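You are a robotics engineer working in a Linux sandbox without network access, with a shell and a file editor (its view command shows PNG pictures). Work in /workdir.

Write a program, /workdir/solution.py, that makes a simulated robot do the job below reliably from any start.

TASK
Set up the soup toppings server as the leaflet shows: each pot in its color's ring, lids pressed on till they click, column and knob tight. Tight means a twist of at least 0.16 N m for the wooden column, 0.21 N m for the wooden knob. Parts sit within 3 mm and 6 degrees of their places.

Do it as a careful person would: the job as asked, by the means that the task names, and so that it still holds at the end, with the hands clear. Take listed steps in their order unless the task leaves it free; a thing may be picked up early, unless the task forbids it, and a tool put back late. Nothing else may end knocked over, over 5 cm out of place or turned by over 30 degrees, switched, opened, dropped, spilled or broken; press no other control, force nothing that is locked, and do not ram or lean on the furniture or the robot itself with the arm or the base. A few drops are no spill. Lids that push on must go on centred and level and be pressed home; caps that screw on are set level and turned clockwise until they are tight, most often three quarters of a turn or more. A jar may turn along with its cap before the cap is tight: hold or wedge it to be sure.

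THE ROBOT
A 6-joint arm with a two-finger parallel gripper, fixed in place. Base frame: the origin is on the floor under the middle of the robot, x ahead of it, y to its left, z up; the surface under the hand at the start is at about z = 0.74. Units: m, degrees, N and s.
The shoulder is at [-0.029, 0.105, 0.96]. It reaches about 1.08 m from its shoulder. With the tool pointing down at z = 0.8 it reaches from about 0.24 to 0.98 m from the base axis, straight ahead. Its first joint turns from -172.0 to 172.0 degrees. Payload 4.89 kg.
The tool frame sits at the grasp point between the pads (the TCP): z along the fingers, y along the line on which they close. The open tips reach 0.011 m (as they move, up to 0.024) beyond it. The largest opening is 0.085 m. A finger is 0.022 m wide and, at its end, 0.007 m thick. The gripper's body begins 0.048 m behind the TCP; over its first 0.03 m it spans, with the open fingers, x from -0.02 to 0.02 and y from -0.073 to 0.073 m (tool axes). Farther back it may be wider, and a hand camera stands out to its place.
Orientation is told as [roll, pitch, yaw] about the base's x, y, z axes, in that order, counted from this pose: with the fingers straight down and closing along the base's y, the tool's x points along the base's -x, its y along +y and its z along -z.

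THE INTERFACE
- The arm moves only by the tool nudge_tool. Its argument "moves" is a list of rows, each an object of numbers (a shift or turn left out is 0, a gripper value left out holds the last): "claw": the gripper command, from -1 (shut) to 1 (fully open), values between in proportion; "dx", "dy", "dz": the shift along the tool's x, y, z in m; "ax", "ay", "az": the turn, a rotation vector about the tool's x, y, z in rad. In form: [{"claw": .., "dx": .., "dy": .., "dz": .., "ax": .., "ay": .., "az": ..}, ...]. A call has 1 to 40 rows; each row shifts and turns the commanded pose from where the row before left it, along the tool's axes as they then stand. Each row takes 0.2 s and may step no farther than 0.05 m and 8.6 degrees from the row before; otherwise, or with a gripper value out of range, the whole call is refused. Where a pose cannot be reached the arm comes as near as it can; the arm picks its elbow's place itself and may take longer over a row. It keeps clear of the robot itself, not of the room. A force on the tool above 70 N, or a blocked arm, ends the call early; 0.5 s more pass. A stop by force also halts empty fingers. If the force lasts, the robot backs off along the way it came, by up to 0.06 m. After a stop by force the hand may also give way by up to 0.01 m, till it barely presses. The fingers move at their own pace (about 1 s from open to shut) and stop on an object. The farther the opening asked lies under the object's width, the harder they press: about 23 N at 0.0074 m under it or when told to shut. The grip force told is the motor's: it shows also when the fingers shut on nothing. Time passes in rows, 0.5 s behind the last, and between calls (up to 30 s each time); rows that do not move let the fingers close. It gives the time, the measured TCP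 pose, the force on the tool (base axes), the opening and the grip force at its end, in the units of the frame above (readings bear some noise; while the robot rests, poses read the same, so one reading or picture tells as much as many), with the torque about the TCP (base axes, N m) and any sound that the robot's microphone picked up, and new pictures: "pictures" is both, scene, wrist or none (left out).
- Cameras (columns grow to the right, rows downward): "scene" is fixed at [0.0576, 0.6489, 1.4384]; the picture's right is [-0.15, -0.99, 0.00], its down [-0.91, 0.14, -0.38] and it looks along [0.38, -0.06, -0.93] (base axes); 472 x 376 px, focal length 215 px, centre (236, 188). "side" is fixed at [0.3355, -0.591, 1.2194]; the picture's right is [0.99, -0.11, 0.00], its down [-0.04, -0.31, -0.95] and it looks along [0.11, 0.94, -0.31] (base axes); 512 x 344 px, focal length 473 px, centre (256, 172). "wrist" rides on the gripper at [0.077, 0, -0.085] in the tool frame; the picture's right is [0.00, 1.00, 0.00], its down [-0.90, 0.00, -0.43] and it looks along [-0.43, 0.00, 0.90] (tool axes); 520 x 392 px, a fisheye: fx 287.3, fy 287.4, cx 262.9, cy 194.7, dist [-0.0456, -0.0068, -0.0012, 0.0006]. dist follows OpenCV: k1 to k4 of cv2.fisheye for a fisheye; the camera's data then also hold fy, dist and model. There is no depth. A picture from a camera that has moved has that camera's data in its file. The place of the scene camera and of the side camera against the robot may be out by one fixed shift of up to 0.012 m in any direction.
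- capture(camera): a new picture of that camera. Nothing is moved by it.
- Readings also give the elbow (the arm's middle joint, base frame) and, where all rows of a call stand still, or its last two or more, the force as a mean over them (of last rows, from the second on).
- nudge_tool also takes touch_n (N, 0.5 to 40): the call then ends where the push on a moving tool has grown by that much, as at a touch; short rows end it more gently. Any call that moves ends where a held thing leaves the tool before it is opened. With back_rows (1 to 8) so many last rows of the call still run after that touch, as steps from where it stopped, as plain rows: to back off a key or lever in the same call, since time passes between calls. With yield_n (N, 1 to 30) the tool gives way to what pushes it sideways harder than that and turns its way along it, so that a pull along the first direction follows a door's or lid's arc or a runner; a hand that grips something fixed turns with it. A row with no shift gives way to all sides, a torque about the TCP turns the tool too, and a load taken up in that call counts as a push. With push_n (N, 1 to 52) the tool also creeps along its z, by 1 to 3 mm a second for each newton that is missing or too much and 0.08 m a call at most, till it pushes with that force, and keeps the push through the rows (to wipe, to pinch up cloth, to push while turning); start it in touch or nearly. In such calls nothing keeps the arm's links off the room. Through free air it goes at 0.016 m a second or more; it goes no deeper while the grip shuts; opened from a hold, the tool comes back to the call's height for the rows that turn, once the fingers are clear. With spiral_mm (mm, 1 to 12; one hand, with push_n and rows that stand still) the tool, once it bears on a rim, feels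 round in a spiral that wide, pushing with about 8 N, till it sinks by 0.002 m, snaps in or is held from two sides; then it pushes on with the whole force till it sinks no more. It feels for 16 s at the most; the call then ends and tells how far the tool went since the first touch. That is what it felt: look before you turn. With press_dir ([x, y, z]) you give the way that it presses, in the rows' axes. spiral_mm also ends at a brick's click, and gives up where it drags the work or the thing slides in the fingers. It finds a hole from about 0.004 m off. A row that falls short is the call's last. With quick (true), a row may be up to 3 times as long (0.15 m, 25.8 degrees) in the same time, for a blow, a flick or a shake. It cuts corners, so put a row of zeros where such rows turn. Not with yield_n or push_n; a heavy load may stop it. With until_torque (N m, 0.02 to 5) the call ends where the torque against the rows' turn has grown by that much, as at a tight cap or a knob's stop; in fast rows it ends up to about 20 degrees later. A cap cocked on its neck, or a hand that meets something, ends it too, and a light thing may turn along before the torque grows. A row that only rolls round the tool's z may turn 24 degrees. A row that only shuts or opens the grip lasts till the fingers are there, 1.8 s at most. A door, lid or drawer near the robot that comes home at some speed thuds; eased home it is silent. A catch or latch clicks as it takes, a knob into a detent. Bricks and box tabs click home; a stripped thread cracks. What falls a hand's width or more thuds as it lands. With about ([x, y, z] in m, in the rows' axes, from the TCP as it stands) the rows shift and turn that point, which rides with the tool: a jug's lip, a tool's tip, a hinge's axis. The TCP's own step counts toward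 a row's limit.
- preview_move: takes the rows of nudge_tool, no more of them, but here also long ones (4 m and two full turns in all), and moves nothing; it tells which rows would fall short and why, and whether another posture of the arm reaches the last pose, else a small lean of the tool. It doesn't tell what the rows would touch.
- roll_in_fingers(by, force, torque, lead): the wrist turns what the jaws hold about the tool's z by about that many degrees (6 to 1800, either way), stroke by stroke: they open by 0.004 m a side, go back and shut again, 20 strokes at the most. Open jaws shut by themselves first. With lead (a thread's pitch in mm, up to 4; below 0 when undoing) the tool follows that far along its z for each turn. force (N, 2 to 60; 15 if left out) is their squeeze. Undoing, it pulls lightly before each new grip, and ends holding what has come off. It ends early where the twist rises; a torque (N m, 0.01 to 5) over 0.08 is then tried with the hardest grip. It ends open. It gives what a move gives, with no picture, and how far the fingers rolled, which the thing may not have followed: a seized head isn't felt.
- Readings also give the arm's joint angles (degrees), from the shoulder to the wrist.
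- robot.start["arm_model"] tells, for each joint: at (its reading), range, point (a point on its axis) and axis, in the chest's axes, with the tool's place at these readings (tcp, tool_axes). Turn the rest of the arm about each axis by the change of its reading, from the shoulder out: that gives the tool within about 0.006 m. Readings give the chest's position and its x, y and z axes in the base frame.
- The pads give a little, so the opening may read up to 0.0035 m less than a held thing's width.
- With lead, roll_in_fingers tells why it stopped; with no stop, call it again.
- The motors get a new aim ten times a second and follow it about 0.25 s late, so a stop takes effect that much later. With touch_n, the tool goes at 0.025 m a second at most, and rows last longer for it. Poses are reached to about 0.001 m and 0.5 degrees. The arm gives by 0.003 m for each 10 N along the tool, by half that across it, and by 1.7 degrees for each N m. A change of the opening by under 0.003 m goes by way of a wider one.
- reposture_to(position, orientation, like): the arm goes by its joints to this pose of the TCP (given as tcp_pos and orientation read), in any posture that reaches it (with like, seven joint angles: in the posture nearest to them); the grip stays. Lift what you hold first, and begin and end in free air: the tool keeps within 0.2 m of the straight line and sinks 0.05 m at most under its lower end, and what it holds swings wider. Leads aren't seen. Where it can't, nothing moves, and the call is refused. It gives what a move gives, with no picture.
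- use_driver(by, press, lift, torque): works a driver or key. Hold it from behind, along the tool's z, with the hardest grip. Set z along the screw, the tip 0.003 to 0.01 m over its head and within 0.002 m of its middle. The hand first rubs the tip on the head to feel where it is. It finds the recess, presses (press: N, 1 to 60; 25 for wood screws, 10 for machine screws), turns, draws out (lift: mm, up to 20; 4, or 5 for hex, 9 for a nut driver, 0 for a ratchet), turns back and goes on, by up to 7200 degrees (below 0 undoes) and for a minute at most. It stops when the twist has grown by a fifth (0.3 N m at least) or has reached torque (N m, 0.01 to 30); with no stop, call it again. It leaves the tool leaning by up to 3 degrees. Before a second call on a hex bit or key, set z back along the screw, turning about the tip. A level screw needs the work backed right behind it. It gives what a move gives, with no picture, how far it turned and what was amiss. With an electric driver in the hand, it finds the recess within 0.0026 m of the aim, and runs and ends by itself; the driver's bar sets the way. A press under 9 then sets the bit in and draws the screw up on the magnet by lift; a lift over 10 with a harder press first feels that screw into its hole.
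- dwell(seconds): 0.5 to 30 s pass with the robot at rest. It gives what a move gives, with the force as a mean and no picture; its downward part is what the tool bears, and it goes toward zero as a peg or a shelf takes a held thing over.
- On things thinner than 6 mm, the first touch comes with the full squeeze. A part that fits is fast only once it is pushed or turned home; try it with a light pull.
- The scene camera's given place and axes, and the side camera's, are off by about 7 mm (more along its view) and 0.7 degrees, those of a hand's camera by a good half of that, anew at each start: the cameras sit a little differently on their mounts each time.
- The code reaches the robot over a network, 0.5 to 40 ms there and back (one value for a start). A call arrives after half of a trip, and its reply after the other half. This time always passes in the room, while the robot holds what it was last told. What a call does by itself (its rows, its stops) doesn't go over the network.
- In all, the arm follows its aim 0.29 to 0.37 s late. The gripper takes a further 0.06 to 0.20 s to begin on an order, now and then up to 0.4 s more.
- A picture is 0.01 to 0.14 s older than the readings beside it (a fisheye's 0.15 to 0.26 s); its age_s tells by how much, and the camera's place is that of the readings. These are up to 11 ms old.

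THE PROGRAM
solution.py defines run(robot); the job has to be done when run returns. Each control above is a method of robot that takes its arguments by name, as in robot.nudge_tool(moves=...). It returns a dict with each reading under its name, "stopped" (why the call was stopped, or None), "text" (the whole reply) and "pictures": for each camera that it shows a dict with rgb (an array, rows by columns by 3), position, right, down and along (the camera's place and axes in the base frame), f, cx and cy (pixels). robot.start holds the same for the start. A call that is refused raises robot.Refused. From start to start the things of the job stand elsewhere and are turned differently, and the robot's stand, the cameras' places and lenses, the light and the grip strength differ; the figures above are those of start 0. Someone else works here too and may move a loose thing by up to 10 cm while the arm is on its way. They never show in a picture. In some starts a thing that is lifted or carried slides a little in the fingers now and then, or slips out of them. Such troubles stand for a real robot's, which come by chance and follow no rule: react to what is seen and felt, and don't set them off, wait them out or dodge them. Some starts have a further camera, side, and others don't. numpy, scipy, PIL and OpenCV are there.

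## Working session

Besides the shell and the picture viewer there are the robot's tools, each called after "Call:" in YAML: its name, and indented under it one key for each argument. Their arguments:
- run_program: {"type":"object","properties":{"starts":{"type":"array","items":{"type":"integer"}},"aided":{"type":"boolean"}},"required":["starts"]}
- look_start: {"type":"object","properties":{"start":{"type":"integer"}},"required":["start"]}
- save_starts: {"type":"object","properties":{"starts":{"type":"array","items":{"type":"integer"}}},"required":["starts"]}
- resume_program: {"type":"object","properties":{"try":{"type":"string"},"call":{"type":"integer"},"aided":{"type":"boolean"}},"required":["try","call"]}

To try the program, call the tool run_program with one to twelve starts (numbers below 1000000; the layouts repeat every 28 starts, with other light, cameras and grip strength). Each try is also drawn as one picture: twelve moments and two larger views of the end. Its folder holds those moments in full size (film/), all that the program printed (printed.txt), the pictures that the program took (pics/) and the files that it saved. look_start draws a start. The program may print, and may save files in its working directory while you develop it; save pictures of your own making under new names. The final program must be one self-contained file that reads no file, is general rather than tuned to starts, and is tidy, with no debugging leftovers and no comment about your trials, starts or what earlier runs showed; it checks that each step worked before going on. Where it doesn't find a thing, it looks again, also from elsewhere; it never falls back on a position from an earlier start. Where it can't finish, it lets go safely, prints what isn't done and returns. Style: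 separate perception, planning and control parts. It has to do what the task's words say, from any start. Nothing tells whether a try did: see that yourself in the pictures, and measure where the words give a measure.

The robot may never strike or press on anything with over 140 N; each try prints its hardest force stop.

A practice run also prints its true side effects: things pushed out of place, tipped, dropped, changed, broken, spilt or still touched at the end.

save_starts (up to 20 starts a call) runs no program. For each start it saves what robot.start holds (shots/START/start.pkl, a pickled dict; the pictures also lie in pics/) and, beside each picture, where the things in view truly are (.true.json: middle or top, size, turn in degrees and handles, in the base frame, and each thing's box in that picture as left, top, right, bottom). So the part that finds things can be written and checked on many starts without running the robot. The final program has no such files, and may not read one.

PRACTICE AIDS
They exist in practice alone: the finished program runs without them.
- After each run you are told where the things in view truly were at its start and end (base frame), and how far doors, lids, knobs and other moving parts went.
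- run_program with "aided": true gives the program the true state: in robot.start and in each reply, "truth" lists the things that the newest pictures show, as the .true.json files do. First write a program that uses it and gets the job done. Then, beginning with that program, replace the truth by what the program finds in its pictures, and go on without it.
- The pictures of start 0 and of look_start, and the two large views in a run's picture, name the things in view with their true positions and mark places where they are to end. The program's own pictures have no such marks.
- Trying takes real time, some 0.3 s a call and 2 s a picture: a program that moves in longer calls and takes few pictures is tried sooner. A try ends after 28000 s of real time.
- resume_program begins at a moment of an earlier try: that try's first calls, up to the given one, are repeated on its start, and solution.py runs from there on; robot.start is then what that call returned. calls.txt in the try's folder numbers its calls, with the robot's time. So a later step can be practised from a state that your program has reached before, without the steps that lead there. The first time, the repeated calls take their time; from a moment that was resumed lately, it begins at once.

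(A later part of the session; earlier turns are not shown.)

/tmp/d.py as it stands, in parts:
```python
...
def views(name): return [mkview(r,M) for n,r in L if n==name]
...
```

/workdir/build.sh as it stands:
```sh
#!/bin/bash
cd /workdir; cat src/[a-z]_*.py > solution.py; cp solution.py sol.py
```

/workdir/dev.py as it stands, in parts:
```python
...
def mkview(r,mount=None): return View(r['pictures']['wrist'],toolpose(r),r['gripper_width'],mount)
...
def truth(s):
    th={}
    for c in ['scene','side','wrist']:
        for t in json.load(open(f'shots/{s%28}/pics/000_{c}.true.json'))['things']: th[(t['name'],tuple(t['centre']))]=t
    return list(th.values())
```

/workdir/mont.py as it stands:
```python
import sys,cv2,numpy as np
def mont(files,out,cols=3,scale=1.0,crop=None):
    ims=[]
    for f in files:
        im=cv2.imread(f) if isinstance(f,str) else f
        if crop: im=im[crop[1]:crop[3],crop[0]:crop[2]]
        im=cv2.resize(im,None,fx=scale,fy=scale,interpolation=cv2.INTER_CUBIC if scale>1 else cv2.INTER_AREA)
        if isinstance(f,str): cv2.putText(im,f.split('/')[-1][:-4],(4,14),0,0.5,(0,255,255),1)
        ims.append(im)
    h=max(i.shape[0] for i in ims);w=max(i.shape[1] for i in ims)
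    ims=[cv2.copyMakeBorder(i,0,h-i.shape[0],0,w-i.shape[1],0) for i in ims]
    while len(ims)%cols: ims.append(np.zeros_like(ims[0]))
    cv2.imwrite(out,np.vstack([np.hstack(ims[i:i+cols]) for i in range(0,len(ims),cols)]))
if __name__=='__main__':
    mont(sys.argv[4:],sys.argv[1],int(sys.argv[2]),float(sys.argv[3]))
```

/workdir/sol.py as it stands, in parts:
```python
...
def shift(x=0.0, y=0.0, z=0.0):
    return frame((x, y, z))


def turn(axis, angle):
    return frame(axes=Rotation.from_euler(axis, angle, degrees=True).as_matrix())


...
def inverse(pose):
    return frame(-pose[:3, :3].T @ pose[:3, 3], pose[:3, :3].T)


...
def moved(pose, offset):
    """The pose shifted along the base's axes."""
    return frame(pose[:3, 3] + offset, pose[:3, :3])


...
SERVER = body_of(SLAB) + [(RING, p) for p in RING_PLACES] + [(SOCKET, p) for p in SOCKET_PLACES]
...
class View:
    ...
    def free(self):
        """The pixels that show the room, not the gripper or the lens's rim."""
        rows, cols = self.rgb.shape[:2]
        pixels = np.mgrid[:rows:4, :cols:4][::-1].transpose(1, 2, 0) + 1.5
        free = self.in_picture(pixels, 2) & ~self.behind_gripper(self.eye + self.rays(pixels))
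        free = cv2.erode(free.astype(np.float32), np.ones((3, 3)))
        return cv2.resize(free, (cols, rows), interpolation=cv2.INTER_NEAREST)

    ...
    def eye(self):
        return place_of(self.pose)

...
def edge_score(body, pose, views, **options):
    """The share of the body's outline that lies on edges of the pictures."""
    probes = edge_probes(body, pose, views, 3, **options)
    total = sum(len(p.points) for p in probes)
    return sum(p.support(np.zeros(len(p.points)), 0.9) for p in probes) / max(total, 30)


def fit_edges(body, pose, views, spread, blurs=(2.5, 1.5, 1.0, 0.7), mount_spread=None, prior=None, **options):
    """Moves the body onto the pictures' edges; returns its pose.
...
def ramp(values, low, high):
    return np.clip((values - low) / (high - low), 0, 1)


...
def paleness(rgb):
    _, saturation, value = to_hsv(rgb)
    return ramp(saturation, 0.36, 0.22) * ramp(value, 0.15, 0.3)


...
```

Call:
run_program:
  starts: [5,6,7,8,9,10,11,12,15,16,19,21]

```text
start 5: the program ran to its end; ended at 40 s after 15 calls; force stops 0; side effects: none; picture: runs/012_start5/film.png
truly, at the start (base frame, m): marble server middle [0.507, 0.477, 0.765], turned 128.0 degrees; cheese pot middle [0.354, 0.333, 0.764], turned -68.0 degrees; chives pot middle [0.234, 0.907, 0.764], turned -2.0 degrees; bacon pot middle [0.329, 0.615, 0.772], turned 56.0 degrees; croutons pot middle [0.028, 0.593, 0.764], turned 142.0 degrees; carrot pot middle [0.174, 0.815, 0.764], turned -157.0 degrees; onion pot middle [0.118, 0.754, 0.764], turned -53.0 degrees; topping spoon middle [0.29, 0.792, 0.806], turned -45.0 degrees; topping spoon middle [0.35, 0.732, 0.806], turned -45.0 degrees; topping spoon middle [0.41, 0.672, 0.806],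 turned -45.0 degrees; cracker dish middle [0.696, 0.35, 0.759], turned -45.0 degrees; pot lid middle [0.451, 0.217, 0.746], turned -17.0 degrees; pot lid middle [0.801, 0.093, 0.746], turned -47.0 degrees; pot lid middle [0.894, 0.169, 0.746], turned 10.0 degrees; pot lid middle [0.568, 0.245, 0.754], turned -127.0 degrees; pot lid middle [0.521, 0.123, 0.746], turned 15.0 degrees
truly, at the end (base frame, m): marble server middle [0.507, 0.477, 0.765], turned 128.0 degrees; cheese pot middle [0.354, 0.333, 0.764], turned -68.0 degrees; chives pot middle [0.234, 0.907, 0.764], turned -2.0 degrees; bacon pot middle [0.329, 0.615, 0.772], turned 56.0 degrees; croutons pot middle [0.028, 0.593, 0.764], turned 142.0 degrees; carrot pot middle [0.174, 0.815, 0.764], turned -157.0 degrees; onion pot middle [0.118, 0.754, 0.764], turned -53.0 degrees; topping spoon middle [0.29, 0.792, 0.806], turned -45.0 degrees; topping spoon middle [0.35, 0.732, 0.806], turned -45.0 degrees; topping spoon middle [0.41, 0.672, 0.806], turned -45.0 degrees; cracker dish middle [0.696, 0.35, 0.759], turned -45.0 degrees; pot lid middle [0.451, 0.217, 0.746], turned -17.0 degrees; pot lid middle [0.801, 0.093, 0.746], turned -47.0 degrees; pot lid middle [0.894, 0.169, 0.746], turned 10.0 degrees; pot lid middle [0.568, 0.245, 0.754], turned -127.0 degrees; pot lid middle [0.521, 0.123, 0.746], turned 15.0 degrees

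start 6: the program ran to its end; ended at 41 s after 15 calls; force stops 0; side effects: none; picture: runs/012_start6/film.png
truly, at the start (base frame, m): marble server middle [0.466, 0.591, 0.765], turned -129.0 degrees; cheese pot middle [0.233, 0.649, 0.772], turned -62.0 degrees; chives pot middle [0.215, 0.516, 0.764], turned -96.0 degrees; bacon pot middle [0.097, 0.736, 0.772], turned -81.0 degrees; croutons pot middle [0.338, 0.734, 0.772], turned 82.0 degrees; carrot pot middle [0.375, 0.907, 0.764], turned 15.0 degrees; onion pot middle [0.163, 0.989, 0.764], turned 134.0 degrees; topping spoon middle [0.254, 0.898, 0.806], turned -45.0 degrees; topping spoon middle [0.314, 0.838, 0.806], turned -45.0 degrees; topping spoon middle [0.375, 0.778, 0.806], turned -45.0 degrees; cracker dish middle [0.635, 0.486, 0.759], turned -139.0 degrees; pot lid middle [0.406, 0.373, 0.746], turned -62.0 degrees; pot lid middle [0.68, 0.124, 0.746], turned 145.0 degrees; pot lid middle [0.622, 0.266, 0.754], turned -64.0 degrees; pot lid middle [0.468, 0.265, 0.746], turned -35.0 degrees; pot lid middle [0.301, 0.405, 0.746], turned 114.0 degrees
truly, at the end (base frame, m): marble server middle [0.466, 0.591, 0.765], turned -129.0 degrees; cheese pot middle [0.233, 0.649, 0.772], turned -62.0 degrees; chives pot middle [0.215, 0.516, 0.764], turned -96.0 degrees; bacon pot middle [0.097, 0.736, 0.772], turned -81.0 degrees; croutons pot middle [0.338, 0.734, 0.772], turned 82.0 degrees; carrot pot middle [0.375, 0.907, 0.764], turned 15.0 degrees; onion pot middle [0.163, 0.989, 0.764], turned 134.0 degrees; topping spoon middle [0.254, 0.898, 0.806], turned -45.0 degrees; topping spoon middle [0.314, 0.838, 0.806], turned -45.0 degrees; topping spoon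 middle [0.375, 0.778, 0.806], turned -45.0 degrees; cracker dish middle [0.635, 0.486, 0.759], turned -139.0 degrees; pot lid middle [0.406, 0.373, 0.746], turned -62.0 degrees; pot lid middle [0.68, 0.124, 0.746], turned 145.0 degrees; pot lid middle [0.622, 0.266, 0.754], turned -64.0 degrees; pot lid middle [0.468, 0.265, 0.746], turned -35.0 degrees; pot lid middle [0.301, 0.405, 0.746], turned 114.0 degrees

start 7: the program ran to its end; ended at 41 s after 15 calls; force stops 0; side effects: none; picture: runs/012_start7/film.png
truly, at the start (base frame, m): marble server middle [0.412, 0.505, 0.765], turned -43.0 degrees; cheese pot middle [0.1, 0.825, 0.769], turned 10.0 degrees; chives pot middle [0.054, 0.701, 0.772], turned -41.0 degrees; bacon pot middle [0.199, 0.424, 0.764], turned 106.0 degrees; croutons pot middle [0.177, 0.709, 0.772], turned -70.0 degrees; carrot pot middle [0.342, 0.891, 0.764], turned 60.0 degrees; onion pot middle [-0.078, 0.681, 0.764], turned 49.0 degrees; topping spoon middle [0.219, 0.863, 0.806], turned -45.0 degrees; topping spoon middle [0.279, 0.803, 0.806], turned -45.0 degrees; topping spoon middle [0.339, 0.743, 0.806], turned -45.0 degrees; cracker dish middle [0.654, 0.456, 0.759], turned -10.0 degrees; pot lid middle [0.36, 0.25, 0.746], turned -42.0 degrees; pot lid middle [0.685, 0.093, 0.746], turned 102.0 degrees; pot lid middle [0.555, 0.078, 0.746], turned 25.0 degrees; pot lid middle [0.559, 0.345, 0.754], turned -132.0 degrees; pot lid middle [0.314, 0.337, 0.746], turned 63.0 degrees
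truly, at the end (base frame, m): marble server middle [0.412, 0.505, 0.765], turned -43.0 degrees; cheese pot middle [0.1, 0.825, 0.769], turned 10.0 degrees; chives pot middle [0.054, 0.701, 0.772], turned -41.0 degrees; bacon pot middle [0.199, 0.424, 0.764], turned 106.0 degrees; croutons pot middle [0.177, 0.709, 0.772], turned -70.0 degrees; carrot pot middle [0.342, 0.891, 0.764], turned 60.0 degrees; onion pot middle [-0.078, 0.681, 0.764], turned 49.0 degrees; topping spoon middle [0.219, 0.863, 0.806], turned -45.0 degrees; topping spoon middle [0.279, 0.803, 0.806], turned -45.0 degrees; topping spoon middle [0.339, 0.743, 0.806], turned -45.0 degrees; cracker dish middle [0.654, 0.456, 0.759], turned -10.0 degrees; pot lid middle [0.36, 0.25, 0.746], turned -42.0 degrees; pot lid middle [0.685, 0.093, 0.746], turned 102.0 degrees; pot lid middle [0.555, 0.078, 0.746], turned 25.0 degrees; pot lid middle [0.559, 0.345, 0.754], turned -132.0 degrees; pot lid middle [0.314, 0.337, 0.746], turned 63.0 degrees

start 8: the program ran to its end; ended at 39 s after 15 calls; force stops 0; side effects: none; picture: runs/012_start8/film.png
truly, at the start (base frame, m): marble server middle [0.464, 0.424, 0.765], turned -31.0 degrees; cheese pot middle [0.179, 0.68, 0.772], turned 114.0 degrees; chives pot middle [0.063, 0.742, 0.764], turned -71.0 degrees; bacon pot middle [0.243, 0.342, 0.764], turned -14.0 degrees; croutons pot middle [0.257, 0.611, 0.772], turned -97.0 degrees; carrot pot middle [0.243, 0.835, 0.768], turned -105.0 degrees; onion pot middle [0.377, 0.791, 0.764], turned 84.0 degrees; topping spoon middle [0.254, 0.757, 0.806], turned -45.0 degrees; topping spoon middle [0.315, 0.697, 0.806], turned -45.0 degrees; topping spoon middle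 [0.375, 0.636, 0.806], turned -45.0 degrees; cracker dish middle [0.698, 0.32, 0.759], turned 132.0 degrees; pot lid middle [0.623, 0.06, 0.754], turned -49.0 degrees; pot lid middle [0.319, 0.235, 0.746], turned -171.0 degrees; pot lid middle [0.742, 0.028, 0.746], turned -19.0 degrees; pot lid middle [0.58, 0.259, 0.754], turned -45.0 degrees; pot lid middle [0.69, 0.136, 0.754], turned -175.0 degrees
truly, at the end (base frame, m): marble server middle [0.464, 0.424, 0.765], turned -31.0 degrees; cheese pot middle [0.179, 0.68, 0.772], turned 114.0 degrees; chives pot middle [0.063, 0.742, 0.764], turned -71.0 degrees; bacon pot middle [0.243, 0.342, 0.764], turned -14.0 degrees; croutons pot middle [0.257, 0.611, 0.772], turned -97.0 degrees; carrot pot middle [0.243, 0.835, 0.768], turned -105.0 degrees; onion pot middle [0.377, 0.791, 0.764], turned 84.0 degrees; topping spoon middle [0.254, 0.757, 0.806], turned -45.0 degrees; topping spoon middle [0.315, 0.697, 0.806], turned -45.0 degrees; topping spoon middle [0.375, 0.636, 0.806], turned -45.0 degrees; cracker dish middle [0.698, 0.32, 0.759], turned 132.0 degrees; pot lid middle [0.623, 0.06, 0.754], turned -49.0 degrees; pot lid middle [0.319, 0.235, 0.746], turned -171.0 degrees; pot lid middle [0.742, 0.028, 0.746], turned -19.0 degrees; pot lid middle [0.58, 0.259, 0.754], turned -45.0 degrees; pot lid middle [0.69, 0.136, 0.754], turned -175.0 degrees

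start 9: the program ran to its end; ended at 41 s after 15 calls; force stops 0; side effects: none; picture: runs/012_start9/film.png
truly, at the start (base frame, m): marble server middle [0.427, 0.593, 0.765], turned -45.0 degrees; cheese pot middle [0.218, 0.857, 0.772], turned 72.0 degrees; chives pot middle [0.327, 0.74, 0.772], turned -33.0 degrees; bacon pot middle [0.253, 0.531, 0.764], turned -52.0 degrees; croutons pot middle [0.115, 0.883, 0.772], turned 62.0 degrees; carrot pot middle [0.359, 0.959, 0.764], turned 33.0 degrees; onion pot middle [0.174, 0.778, 0.772], turned 92.0 degrees; topping spoon middle [0.219, 0.933, 0.806], turned -45.0 degrees; topping spoon middle [0.279, 0.873, 0.806], turned -45.0 degrees; topping spoon middle [0.339, 0.813, 0.806], turned -45.0 degrees; cracker dish middle [0.804, 0.535, 0.751], turned -63.0 degrees; pot lid middle [0.499, 0.396, 0.754], turned 56.0 degrees; pot lid middle [0.56, 0.279, 0.754], turned 80.0 degrees; pot lid middle [0.809, 0.362, 0.751], turned 19.0 degrees; pot lid middle [0.648, 0.349, 0.754], turned -50.0 degrees; pot lid middle [0.408, 0.257, 0.746], turned 104.0 degrees
truly, at the end (base frame, m): marble server middle [0.427, 0.593, 0.765], turned -45.0 degrees; cheese pot middle [0.218, 0.857, 0.772], turned 72.0 degrees; chives pot middle [0.327, 0.74, 0.772], turned -33.0 degrees; bacon pot middle [0.253, 0.531, 0.764], turned -52.0 degrees; croutons pot middle [0.115, 0.883, 0.772], turned 62.0 degrees; carrot pot middle [0.359, 0.959, 0.764], turned 33.0 degrees; onion pot middle [0.174, 0.778, 0.772], turned 92.0 degrees; topping spoon middle [0.219, 0.933, 0.806], turned -45.0 degrees; topping spoon middle [0.279, 0.873, 0.806], turned -45.0 degrees; topping spoon middle [0.339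, 0.813, 0.806], turned -45.0 degrees; cracker dish middle [0.804, 0.535, 0.751], turned -63.0 degrees; pot lid middle [0.499, 0.396, 0.754], turned 56.0 degrees; pot lid middle [0.56, 0.279, 0.754], turned 80.0 degrees; pot lid middle [0.809, 0.362, 0.751], turned 19.0 degrees; pot lid middle [0.648, 0.349, 0.754], turned -50.0 degrees; pot lid middle [0.408, 0.257, 0.746], turned 104.0 degrees

start 10: the program ran to its end; ended at 39 s after 15 calls; force stops 0; side effects: none; picture: runs/012_start10/film.png
truly, at the start (base frame, m): marble server middle [0.417, 0.419, 0.765], turned 52.0 degrees; cheese pot middle [0.138, 0.786, 0.764], turned -165.0 degrees; chives pot middle [0.495, 0.906, 0.764], turned -116.0 degrees; bacon pot middle [0.163, 0.53, 0.764], turned -111.0 degrees; croutons pot middle [0.327, 0.626, 0.772], turned 145.0 degrees; carrot pot middle [0.206, 0.835, 0.764], turned -145.0 degrees; onion pot middle [0.341, 0.943, 0.764], turned 154.0 degrees; topping spoon middle [0.325, 0.827, 0.806], turned -45.0 degrees; topping spoon middle [0.385, 0.767, 0.806], turned -45.0 degrees; topping spoon middle [0.445, 0.707, 0.806], turned -45.0 degrees; cracker dish middle [0.795, 0.085, 0.751], turned -146.0 degrees; pot lid middle [0.532, 0.569, 0.746], turned 174.0 degrees; pot lid middle [0.692, 0.173, 0.754], turned -127.0 degrees; pot lid middle [0.482, 0.215, 0.746], turned 124.0 degrees; pot lid middle [0.682, 0.526, 0.746], turned 127.0 degrees; pot lid middle [0.594, 0.138, 0.746], turned 155.0 degrees
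truly, at the end (base frame, m): marble server middle [0.417, 0.419, 0.765], turned 52.0 degrees; cheese pot middle [0.138, 0.786, 0.764], turned -165.0 degrees; chives pot middle [0.495, 0.906, 0.764], turned -116.0 degrees; bacon pot middle [0.163, 0.53, 0.764], turned -111.0 degrees; croutons pot middle [0.327, 0.626, 0.772], turned 145.0 degrees; carrot pot middle [0.206, 0.835, 0.764], turned -145.0 degrees; onion pot middle [0.341, 0.943, 0.764], turned 154.0 degrees; topping spoon middle [0.325, 0.827, 0.806], turned -45.0 degrees; topping spoon middle [0.385, 0.767, 0.806], turned -45.0 degrees; topping spoon middle [0.445, 0.707, 0.806], turned -45.0 degrees; cracker dish middle [0.795, 0.085, 0.751], turned -146.0 degrees; pot lid middle [0.532, 0.569, 0.746], turned 174.0 degrees; pot lid middle [0.692, 0.173, 0.754], turned -127.0 degrees; pot lid middle [0.482, 0.215, 0.746], turned 124.0 degrees; pot lid middle [0.682, 0.526, 0.746], turned 127.0 degrees; pot lid middle [0.594, 0.138, 0.746], turned 155.0 degrees

start 11: the program ran to its end; ended at 39 s after 15 calls; force stops 0; side effects: none; picture: runs/012_start11/film.png
truly, at the start (base frame, m): marble server middle [0.519, 0.505, 0.765], turned -46.0 degrees; cheese pot middle [0.174, 0.502, 0.764], turned 139.0 degrees; chives pot middle [0.083, 0.763, 0.764], turned -87.0 degrees; bacon pot middle [0.359, 0.372, 0.764], turned 174.0 degrees; croutons pot middle [0.365, 0.59, 0.772], turned 96.0 degrees; carrot pot middle [0.324, 0.955, 0.764], turned 17.0 degrees; onion pot middle [0.215, 0.666, 0.772], turned -63.0 degrees; topping spoon middle [0.325, 0.827, 0.806], turned -45.0 degrees; topping spoon middle [0.385, 0.767, 0.806], turned -45.0 degrees; topping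 spoon middle [0.445, 0.707, 0.806], turned -45.0 degrees; cracker dish middle [0.747, 0.432, 0.759], turned 63.0 degrees; pot lid middle [0.677, 0.334, 0.754], turned 60.0 degrees; pot lid middle [0.466, 0.267, 0.746], turned -98.0 degrees; pot lid middle [0.672, 0.011, 0.746], turned 10.0 degrees; pot lid middle [0.916, 0.291, 0.751], turned -138.0 degrees; pot lid middle [0.814, 0.2, 0.754], turned -165.0 degrees
truly, at the end (base frame, m): marble server middle [0.519, 0.505, 0.765], turned -46.0 degrees; cheese pot middle [0.174, 0.502, 0.764], turned 139.0 degrees; chives pot middle [0.083, 0.763, 0.764], turned -87.0 degrees; bacon pot middle [0.359, 0.372, 0.764], turned 174.0 degrees; croutons pot middle [0.365, 0.59, 0.772], turned 96.0 degrees; carrot pot middle [0.324, 0.955, 0.764], turned 17.0 degrees; onion pot middle [0.215, 0.666, 0.772], turned -63.0 degrees; topping spoon middle [0.325, 0.827, 0.806], turned -45.0 degrees; topping spoon middle [0.385, 0.767, 0.806], turned -45.0 degrees; topping spoon middle [0.445, 0.707, 0.806], turned -45.0 degrees; cracker dish middle [0.747, 0.432, 0.759], turned 63.0 degrees; pot lid middle [0.677, 0.334, 0.754], turned 60.0 degrees; pot lid middle [0.466, 0.267, 0.746], turned -98.0 degrees; pot lid middle [0.672, 0.011, 0.746], turned 10.0 degrees; pot lid middle [0.916, 0.291, 0.751], turned -138.0 degrees; pot lid middle [0.814, 0.2, 0.754], turned -165.0 degrees

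start 12: the program ran to its end; ended at 40 s after 15 calls; force stops 0; side effects: none; picture: runs/012_start12/film.png
truly, at the start (base frame, m): marble server middle [0.356, 0.531, 0.765], turned -50.0 degrees; cheese pot middle [-0.061, 0.533, 0.764], turned 175.0 degrees; chives pot middle [0.165, 0.755, 0.772], turned 10.0 degrees; bacon pot middle [0.039, 0.58, 0.764], turned -145.0 degrees; croutons pot middle [0.12, 0.676, 0.772], turned 62.0 degrees; carrot pot middle [0.288, 0.851, 0.764], turned 64.0 degrees; onion pot middle [-0.106, 0.783, 0.764], turned -60.0 degrees; topping spoon middle [0.148, 0.863, 0.806], turned -45.0 degrees; topping spoon middle [0.209, 0.803, 0.806], turned -45.0 degrees; topping spoon middle [0.269, 0.742, 0.806], turned -45.0 degrees; cracker dish middle [0.555, 0.421, 0.759], turned -45.0 degrees; pot lid middle [0.402, 0.331, 0.754], turned -39.0 degrees; pot lid middle [0.151, 0.415, 0.746], turned -160.0 degrees; pot lid middle [0.723, 0.358, 0.751], turned -92.0 degrees; pot lid middle [0.302, 0.285, 0.746], turned -100.0 degrees; pot lid middle [0.497, 0.091, 0.746], turned -98.0 degrees
truly, at the end (base frame, m): marble server middle [0.356, 0.531, 0.765], turned -50.0 degrees; cheese pot middle [-0.061, 0.533, 0.764], turned 175.0 degrees; chives pot middle [0.165, 0.755, 0.772], turned 10.0 degrees; bacon pot middle [0.039, 0.58, 0.764], turned -145.0 degrees; croutons pot middle [0.12, 0.676, 0.772], turned 62.0 degrees; carrot pot middle [0.288, 0.851, 0.764], turned 64.0 degrees; onion pot middle [-0.106, 0.783, 0.764], turned -60.0 degrees; topping spoon middle [0.148, 0.863, 0.806], turned -45.0 degrees; topping spoon middle [0.209, 0.803, 0.806], turned -45.0 degrees; topping spoon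 middle [0.269, 0.742, 0.806], turned -45.0 degrees; cracker dish middle [0.555, 0.421, 0.759], turned -45.0 degrees; pot lid middle [0.402, 0.331, 0.754], turned -39.0 degrees; pot lid middle [0.151, 0.415, 0.746], turned -160.0 degrees; pot lid middle [0.723, 0.358, 0.751], turned -92.0 degrees; pot lid middle [0.302, 0.285, 0.746], turned -100.0 degrees; pot lid middle [0.497, 0.091, 0.746], turned -98.0 degrees

start 15: the program ran to its end; ended at 36 s after 15 calls; force stops 0; side effects: none; picture: runs/012_start15/film.png
truly, at the start (base frame, m): marble server middle [0.481, 0.469, 0.765], turned -46.0 degrees; cheese pot middle [0.344, 0.628, 0.772], turned -77.0 degrees; chives pot middle [0.238, 0.716, 0.772], turned -14.0 degrees; bacon pot middle [0.333, 0.291, 0.764], turned -50.0 degrees; croutons pot middle [0.416, 0.835, 0.764], turned -135.0 degrees; carrot pot middle [0.218, 0.854, 0.764], turned 27.0 degrees; onion pot middle [0.046, 0.698, 0.764], turned 51.0 degrees; topping spoon middle [0.29, 0.792, 0.806], turned -45.0 degrees; topping spoon middle [0.35, 0.732, 0.806], turned -45.0 degrees; topping spoon middle [0.41, 0.672, 0.806], turned -45.0 degrees; cracker dish middle [0.881, 0.416, 0.751], turned 110.0 degrees; pot lid middle [0.754, 0.208, 0.754], turned 129.0 degrees; pot lid middle [0.727, 0.058, 0.75], turned 98.0 degrees; pot lid middle [0.437, 0.167, 0.746], turned -100.0 degrees; pot lid middle [0.585, 0.144, 0.751], turned -113.0 degrees; pot lid middle [0.641, 0.218, 0.754], turned -137.0 degrees
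truly, at the end (base frame, m): marble server middle [0.481, 0.469, 0.765], turned -46.0 degrees; cheese pot middle [0.344, 0.628, 0.772], turned -77.0 degrees; chives pot middle [0.238, 0.716, 0.772], turned -14.0 degrees; bacon pot middle [0.333, 0.291, 0.764], turned -50.0 degrees; croutons pot middle [0.416, 0.835, 0.764], turned -135.0 degrees; carrot pot middle [0.218, 0.854, 0.764], turned 27.0 degrees; onion pot middle [0.046, 0.698, 0.764], turned 51.0 degrees; topping spoon middle [0.29, 0.792, 0.806], turned -45.0 degrees; topping spoon middle [0.35, 0.732, 0.806], turned -45.0 degrees; topping spoon middle [0.41, 0.672, 0.806], turned -45.0 degrees; cracker dish middle [0.881, 0.416, 0.751], turned 110.0 degrees; pot lid middle [0.754, 0.208, 0.754], turned 129.0 degrees; pot lid middle [0.727, 0.058, 0.75], turned 98.0 degrees; pot lid middle [0.437, 0.167, 0.746], turned -100.0 degrees; pot lid middle [0.585, 0.144, 0.751], turned -113.0 degrees; pot lid middle [0.641, 0.218, 0.754], turned -137.0 degrees

start 16: the program ran to its end; ended at 42 s after 15 calls; force stops 0; side effects: none; picture: runs/012_start16/film.png
truly, at the start (base frame, m): marble server middle [0.562, 0.467, 0.765], turned -48.0 degrees; cheese pot middle [0.405, 0.693, 0.772], turned -68.0 degrees; chives pot middle [0.312, 0.396, 0.764], turned 101.0 degrees; bacon pot middle [0.4, 0.304, 0.764], turned -108.0 degrees; croutons pot middle [0.191, 0.476, 0.764], turned -138.0 degrees; carrot pot middle [0.144, 0.656, 0.764], turned -143.0 degrees; onion pot middle [0.286, 0.63, 0.772], turned 146.0 degrees; topping spoon middle [0.384, 0.799, 0.806], turned -43.0 degrees; topping spoon middle [0.447, 0.741, 0.806], turned -43.0 degrees; topping spoon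 middle [0.509, 0.683, 0.806], turned -43.0 degrees; cracker dish middle [0.767, 0.35, 0.759], turned -45.0 degrees; pot lid middle [0.493, 0.238, 0.746], turned 34.0 degrees; pot lid middle [0.931, 0.148, 0.746], turned 69.0 degrees; pot lid middle [0.641, 0.044, 0.746], turned 78.0 degrees; pot lid middle [0.831, 0.109, 0.752], turned -27.0 degrees; pot lid middle [0.793, 0.19, 0.754], turned -128.0 degrees
truly, at the end (base frame, m): marble server middle [0.562, 0.467, 0.765], turned -48.0 degrees; cheese pot middle [0.405, 0.693, 0.772], turned -68.0 degrees; chives pot middle [0.312, 0.396, 0.764], turned 101.0 degrees; bacon pot middle [0.4, 0.304, 0.764], turned -108.0 degrees; croutons pot middle [0.191, 0.476, 0.764], turned -138.0 degrees; carrot pot middle [0.144, 0.656, 0.764], turned -143.0 degrees; onion pot middle [0.286, 0.63, 0.772], turned 146.0 degrees; topping spoon middle [0.384, 0.799, 0.806], turned -43.0 degrees; topping spoon middle [0.447, 0.741, 0.806], turned -43.0 degrees; topping spoon middle [0.509, 0.683, 0.806], turned -43.0 degrees; cracker dish middle [0.767, 0.35, 0.759], turned -45.0 degrees; pot lid middle [0.493, 0.238, 0.746], turned 34.0 degrees; pot lid middle [0.931, 0.148, 0.746], turned 69.0 degrees; pot lid middle [0.641, 0.044, 0.746], turned 78.0 degrees; pot lid middle [0.831, 0.109, 0.752], turned -27.0 degrees; pot lid middle [0.793, 0.19, 0.754], turned -128.0 degrees

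start 19: the program ran to its end; ended at 40 s after 15 calls; force stops 0; side effects: none; picture: runs/012_start19/film.png
truly, at the start (base frame, m): marble server middle [0.61, 0.13, 0.765], turned -90.0 degrees; cheese pot middle [0.827, 0.434, 0.764], turned -6.0 degrees; chives pot middle [0.783, 0.587, 0.764], turned -82.0 degrees; bacon pot middle [0.409, 0.16, 0.764], turned -48.0 degrees; croutons pot middle [0.604, 0.298, 0.772], turned -122.0 degrees; carrot pot middle [0.513, 0.569, 0.768], turned -60.0 degrees; onion pot middle [0.485, 0.419, 0.772], turned -44.0 degrees; topping spoon middle [0.715, 0.505, 0.806], turned -90.0 degrees; topping spoon middle [0.715, 0.42, 0.806], turned -90.0 degrees; topping spoon middle [0.715, 0.335, 0.806], turned -90.0 degrees; cracker dish middle [0.745, -0.066, 0.759], turned -8.0 degrees; pot lid middle [0.478, -0.366, 0.746], turned 111.0 degrees; pot lid middle [0.625, -0.243, 0.754], turned 178.0 degrees; pot lid middle [0.424, 0.019, 0.746], turned -96.0 degrees; pot lid middle [0.593, -0.077, 0.754], turned -90.0 degrees; pot lid middle [0.457, -0.183, 0.75], turned 19.0 degrees
truly, at the end (base frame, m): marble server middle [0.61, 0.13, 0.765], turned -90.0 degrees; cheese pot middle [0.827, 0.434, 0.764], turned -6.0 degrees; chives pot middle [0.783, 0.587, 0.764], turned -82.0 degrees; bacon pot middle [0.409, 0.16, 0.764], turned -48.0 degrees; croutons pot middle [0.604, 0.298, 0.772], turned -122.0 degrees; carrot pot middle [0.513, 0.569, 0.768], turned -60.0 degrees; onion pot middle [0.485, 0.419, 0.772], turned -44.0 degrees; topping spoon middle [0.715, 0.505, 0.806], turned -90.0 degrees; topping spoon middle [0.715, 0.42, 0.806], turned -90.0 degrees; topping spoon middle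 [0.715, 0.335, 0.806], turned -90.0 degrees; cracker dish middle [0.745, -0.066, 0.759], turned -8.0 degrees; pot lid middle [0.478, -0.366, 0.746], turned 111.0 degrees; pot lid middle [0.625, -0.243, 0.754], turned 178.0 degrees; pot lid middle [0.424, 0.019, 0.746], turned -96.0 degrees; pot lid middle [0.593, -0.077, 0.754], turned -90.0 degrees; pot lid middle [0.457, -0.183, 0.75], turned 19.0 degrees

start 21: the program ran to its end; ended at 40 s after 15 calls; force stops 0; side effects: none; picture: runs/012_start21/film.png
truly, at the start (base frame, m): marble server middle [0.582, 0.516, 0.765], turned -43.0 degrees; cheese pot middle [0.568, 0.824, 0.764], turned 73.0 degrees; chives pot middle [0.31, 0.846, 0.764], turned 35.0 degrees; bacon pot middle [0.372, 0.683, 0.772], turned -118.0 degrees; croutons pot middle [0.4, 0.445, 0.764], turned -107.0 degrees; carrot pot middle [0.52, 0.924, 0.764], turned 44.0 degrees; onion pot middle [0.307, 0.421, 0.764], turned -129.0 degrees; topping spoon middle [0.396, 0.827, 0.806], turned -45.0 degrees; topping spoon middle [0.456, 0.767, 0.806], turned -45.0 degrees; topping spoon middle [0.516, 0.707, 0.806], turned -45.0 degrees; cracker dish middle [0.767, 0.384, 0.759], turned -21.0 degrees; pot lid middle [0.464, 0.384, 0.746], turned -47.0 degrees; pot lid middle [0.709, 0.223, 0.754], turned 30.0 degrees; pot lid middle [0.774, 0.131, 0.754], turned -158.0 degrees; pot lid middle [0.611, 0.275, 0.751], turned 87.0 degrees; pot lid middle [0.951, 0.189, 0.746], turned -152.0 degrees
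truly, at the end (base frame, m): marble server middle [0.582, 0.516, 0.765], turned -43.0 degrees; cheese pot middle [0.568, 0.824, 0.764], turned 73.0 degrees; chives pot middle [0.31, 0.846, 0.764], turned 35.0 degrees; bacon pot middle [0.372, 0.683, 0.772], turned -118.0 degrees; croutons pot middle [0.4, 0.445, 0.764], turned -107.0 degrees; carrot pot middle [0.52, 0.924, 0.764], turned 44.0 degrees; onion pot middle [0.307, 0.421, 0.764], turned -129.0 degrees; topping spoon middle [0.396, 0.827, 0.806], turned -45.0 degrees; topping spoon middle [0.456, 0.767, 0.806], turned -45.0 degrees; topping spoon middle [0.516, 0.707, 0.806], turned -45.0 degrees; cracker dish middle [0.767, 0.384, 0.759], turned -21.0 degrees; pot lid middle [0.464, 0.384, 0.746], turned -47.0 degrees; pot lid middle [0.709, 0.223, 0.754], turned 30.0 degrees; pot lid middle [0.774, 0.131, 0.754], turned -158.0 degrees; pot lid middle [0.611, 0.275, 0.751], turned 87.0 degrees; pot lid middle [0.951, 0.189, 0.746], turned -152.0 degrees
```

```bash
cd /workdir
cat >> dev.py <<'E'
SURV=[1,2,3,4,5,6,7,8,9,10,11,12,15,16,19,21]
def survey(s,mount=None):
    log=pickle.load(open(glob.glob(f'runs/01[12]_start{s}/log.pkl')[0],'rb'))
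    return [mkview(d,mount) for n,k,d in log if d.get('pictures')]
def tpose(t):
    return shift(*t['centre'])@turn('z',t['yaw'])
def tserver(s):
    t=[t for t in truth(s) if 'server' in t['name']][0]
    return shift(*t['centre'][:2],.762)@turn('z',t['yaw'])
def mstr(m): return f"{np.round(m[:3,3]*1000,1)} {np.round(np.degrees(Rotation.from_matrix(m[:3,:3]).as_rotvec()),2)}"
np.set_printoptions(suppress=True,linewidth=200,precision=4)
E
./build.sh; python3 - <<'E'
from dev import *
import time
out={}
for s in SURV:
    V=survey(s); T=tserver(s); t0=time.time()
    res=[]
    for idx in ([8,9,10,11,12,13],[5,6,8,9,10,11,12,13],[5,6,8,10,13]):
        vs=[V[i] for i in idx]
        for v in vs: v.mount=np.eye(4)
        P=moved(T,np.array([.005,-.005,.0]))@turn('z',1)
        P=fit_edges(SERVER,P,vs,(.01,.01,.005,.01,.01,3),blurs=(6,4),spacing=.004)
        P=fit_edges(SERVER,P,vs,(.01,.01,.01,.3,.3,3),blurs=(4,2.5,1.5,1,.7),mount_spread=(.004,.5),spacing=.003)
        res.append((P,vs[0].mount))
        print(s,len(idx),mstr(inverse(T)@P),'|',mstr(vs[0].mount),round(edge_score(SERVER,P,vs),2),round(time.time()-t0,1)); t0=time.time()
    out[s]=res[1]
pickle.dump(out,open('calib.pkl','wb'))
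E
```

```text
1 6 [-0.7 -0.   0.2] [0.   0.02 0.15] | [ 0.6  1.7 -0.9] [-0.3   0.14  0.4 ] 0.68 3.0
1 8 [-0.7 -0.   0.2] [-0.04  0.01  0.26] | [ 0.5  1.7 -0.8] [-0.3   0.19  0.3 ] 0.68 3.2
1 5 [-0.7  0.  -0.4] [-0.04  0.01  0.28] | [ 0.5  1.5 -0.4] [-0.3   0.18  0.29] 0.68 2.4
2 6 [0.5 0.3 0.3] [-0.02 -0.02 -0.74] | [-0.   2.8  1.9] [-0.38 -0.28  0.08] 0.69 3.2
2 8 [0.5 0.4 0.2] [-0.04  0.04 -0.5 ] | [-0.3  2.7  1.9] [-0.41 -0.18 -0.14] 0.68 3.5
2 5 [0.6 0.4 0.3] [-0.03  0.02 -0.49] | [-0.2  2.6  1.9] [-0.41 -0.19 -0.13] 0.69 2.2
3 6 [-0.2 -0.3 -0.1] [-0.02  0.1  -0.39] | [ 2.3 -5.8 -4.5] [-0.37  0.01  0.05] 0.59 2.9
3 8 [-0.3 -0.2 -0. ] [-0.07  0.12 -0.67] | [ 1.8 -5.3 -4.5] [-0.29  0.07  0.35] 0.58 4.3
3 5 [-0.4 -0.3 -0.4] [-0.1   0.12 -0.66] | [ 1.5 -5.4 -4.1] [-0.28  0.12  0.35] 0.58 2.1
4 6 [-0.5  0.4 -0.3] [ 0.   -0.06 -0.07] | [ 3.5 -2.1  2.7] [-0.01  0.33  0.34] 0.64 2.7
4 8 [-0.5  0.4 -0.3] [-0.05 -0.1  -0.36] | [ 3.4 -1.8  2.8] [0.05 0.32 0.64] 0.64 3.3
4 5 [-0.5  0.5  0.9] [-0.   -0.1  -0.37] | [ 3.7 -1.3  1.7] [0.06 0.29 0.65] 0.64 1.8
5 6 [-0.  -0.6 -0.1] [-0.03  0.01 -0.29] | [-1.9 -1.2 -2.8] [-0.2  -0.36 -0.12] 0.61 3.1
5 8 [-0.  -0.6 -0.1] [-0.1  -0.01 -0.11] | [-2.1 -1.1 -2.7] [-0.18 -0.29 -0.27] 0.61 3.4
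5 5 [ 0.1 -0.6  0.5] [-0.07  0.02 -0.07] | [-2.1 -0.7 -3.3] [-0.16 -0.27 -0.26] 0.61 1.6
6 6 [-0.2 -0.4 -0.1] [-0.04  0.01 -0.79] | [2.1 0.8 2.2] [-0.38 -0.17 -0.18] 0.71 2.0
6 8 [-0.2 -0.5 -0.1] [-0.07  0.03 -0.35] | [1.6 1.  2.3] [-0.33 -0.01 -0.58] 0.7 2.6
6 5 [-0.1 -0.4  0.5] [-0.05  0.05 -0.37] | [1.7 1.3 1.7] [-0.33 -0.   -0.56] 0.7 1.6
7 6 [0.3 0.5 0.1] [-0.    0.04 -0.26] | [ 1.  -1.1 -5.2] [-0.28 -0.07 -0.49] 0.65 2.1
7 8 [ 0.3  0.5 -0. ] [ 0.09  0.1  -0.36] | [ 0.8 -1.2 -5.1] [-0.3  -0.03 -0.39] 0.65 3.0
7 5 [ 0.3  0.6 -0.1] [ 0.06  0.09 -0.38] | [ 0.6 -1.4 -5. ] [-0.31 -0.   -0.37] 0.64 1.7
8 6 [-0.2  0.2 -0.4] [ 0.01 -0.    0.03] | [ 1.9 -4.5 -6.5] [ 0.27  0.71 -0.73] 0.61 2.0
8 8 [-0.1  0.2 -0.5] [ 0.14  0.02 -0.35] | [ 1.8 -4.8 -6.4] [ 0.2   0.69 -0.35] 0.6 3.5
8 5 [-0.1  0.3 -0.6] [ 0.11  0.04 -0.37] | [ 1.6 -4.9 -6.3] [ 0.17  0.71 -0.33] 0.6 1.8
9 6 [0.4 0.5 0.1] [ 0.02 -0.01 -0.23] | [ 2.2 -0.1 -3.3] [-0.06  0.56 -0.01] 0.59 2.0
9 8 [ 0.4  0.4 -0. ] [ 0.17  0.05 -0.19] | [ 2.1 -0.6 -3.3] [-0.15  0.6  -0.05] 0.59 2.5
9 5 [ 0.4  0.4 -0.7] [ 0.15  0.04 -0.17] | [ 2.1 -0.9 -2.8] [-0.16  0.58 -0.06] 0.59 1.5
10 6 [-0.2 -0.5  0.2] [0.02 0.06 0.3 ] | [ 3.4 -4.4  3.5] [ 0.16  0.05 -0.31] 0.62 2.1
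10 8 [-0.2 -0.5  0.2] [ 0.02 -0.04 -0.01] | [ 3.8 -4.6  3.6] [ 0.12 -0.05 -0.01] 0.62 3.2
10 5 [-0.2 -0.4  0.1] [ 0.02 -0.02  0.04] | [ 3.5 -4.6  3.8] [ 0.12 -0.01 -0.02] 0.61 2.6
11 6 [ 0.2  0.7 -0. ] [ 0.03  0.07 -0.11] | [ 1.2 -2.4 -2.9] [-0.29  0.72 -0.17] 0.64 3.2
11 8 [ 0.2  0.7 -0.1] [ 0.15  0.1  -0.26] | [ 1.2 -2.9 -2.9] [-0.37  0.69 -0.03] 0.64 4.0
11 5 [ 0.3  0.7 -0.6] [ 0.19  0.13 -0.29] | [ 1.1 -3.2 -2.6] [-0.4   0.69 -0.03] 0.64 2.5
12 6 [ 0.4 -0.3 -0.3] [-0.09  0.01  0.05] | [ 1.3 -4.1  8.4] [0.09 0.04 0.1 ] 0.65 3.3
12 8 [ 0.4 -0.3 -0.3] [-0.02  0.05 -0.12] | [ 1.4 -4.2  8.4] [0.05 0.   0.26] 0.65 4.4
12 5 [ 0.4 -0.3 -0.6] [-0.04  0.04 -0.1 ] | [ 1.2 -4.4  8.7] [0.03 0.02 0.25] 0.65 2.7
15 6 [ 3.7 -0.5 -2.9] [-0.06  0.17 -0.53] | [-0.8  1.9 -0.5] [-0.59  0.11  0.11] 0.63 1.3
15 8 [ 1.8 -1.5  0.7] [0.18 0.41 0.04] | [-1.   3.8 -2.6] [ 0.12  0.07 -0.09] 0.63 2.2
15 5 [ 1.3 -1.5 -3.3] [0.13 0.41 0.14] | [-0.4  2.7  0.6] [ 0.2   0.03 -0.15] 0.63 1.6
16 6 [-0.3 -0.4  0.2] [-0.08  0.09  0.55] | [ 3.4 -3.8  1. ] [-0.03  0.37  0.  ] 0.67 3.2
16 8 [-0.3 -0.4  0.1] [0.07 0.1  0.34] | [ 3.8 -4.6  1. ] [-0.2   0.26  0.19] 0.66 4.1
16 5 [-0.3 -0.5 -0.2] [0.03 0.14 0.35] | [ 3.7 -4.8  1.3] [-0.22  0.24  0.17] 0.67 2.8
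19 6 [-0.1 -0.5  0.1] [-0.16  0.06  0.04] | [1.1 0.3 1.4] [ 0.13  0.17 -0.25] 0.69 3.3
19 8 [-0.1 -0.5 -0. ] [-0.03  0.08 -0.02] | [ 1.3 -0.6  1.3] [-0.06  0.11 -0.2 ] 0.68 4.4
19 5 [-0.  -0.6 -0.5] [-0.03  0.1  -0.07] | [ 1.3 -1.1  1.6] [-0.11  0.09 -0.19] 0.67 2.7
21 6 [0.4 0.7 0. ] [ 0.11  0.1  -0.62] | [ 1.3  2.7 -4.4] [-0.42  0.13  0.16] 0.66 3.5
21 8 [ 0.3  0.7 -0. ] [ 0.17  0.11 -0.34] | [ 1.1  2.5 -4.3] [-0.46  0.21 -0.12] 0.66 4.2
21 5 [ 0.4  0.7 -0.1] [ 0.19  0.13 -0.37] | [ 1.1  2.4 -4.3] [-0.47  0.22 -0.11] 0.65 2.4
```

```bash
cd /workdir; python3 - <<'E'
from dev import *
ims=[]
for s,i in ((3,1),(3,2),(8,0),(9,3),(12,5),(10,6)):
    v=survey(s)[i]
    im=v.image
    small=cv2.resize(v.rgb,None,fx=.5,fy=.5,interpolation=cv2.INTER_AREA)
    bg=cv2.resize(cv2.medianBlur(small,41),v.rgb.shape[1::-1]).astype(np.float32)
    l=np.log(im+8)-np.log(bg+8)
    L=l.mean(2); C=np.linalg.norm(l-L[...,None],axis=2)
    dark=ramp(-L,.15,.6); viv=ramp(C,.1,.4); pale=paleness(im)
    ims+=[v.rgb[:,:,::-1],(np.dstack([pale,dark,viv*(1-pale)])*255*v.free[...,None]).astype(np.uint8)]
mont(ims,'v/a.png',4,0.95)
E
```

```text
(no output)
```

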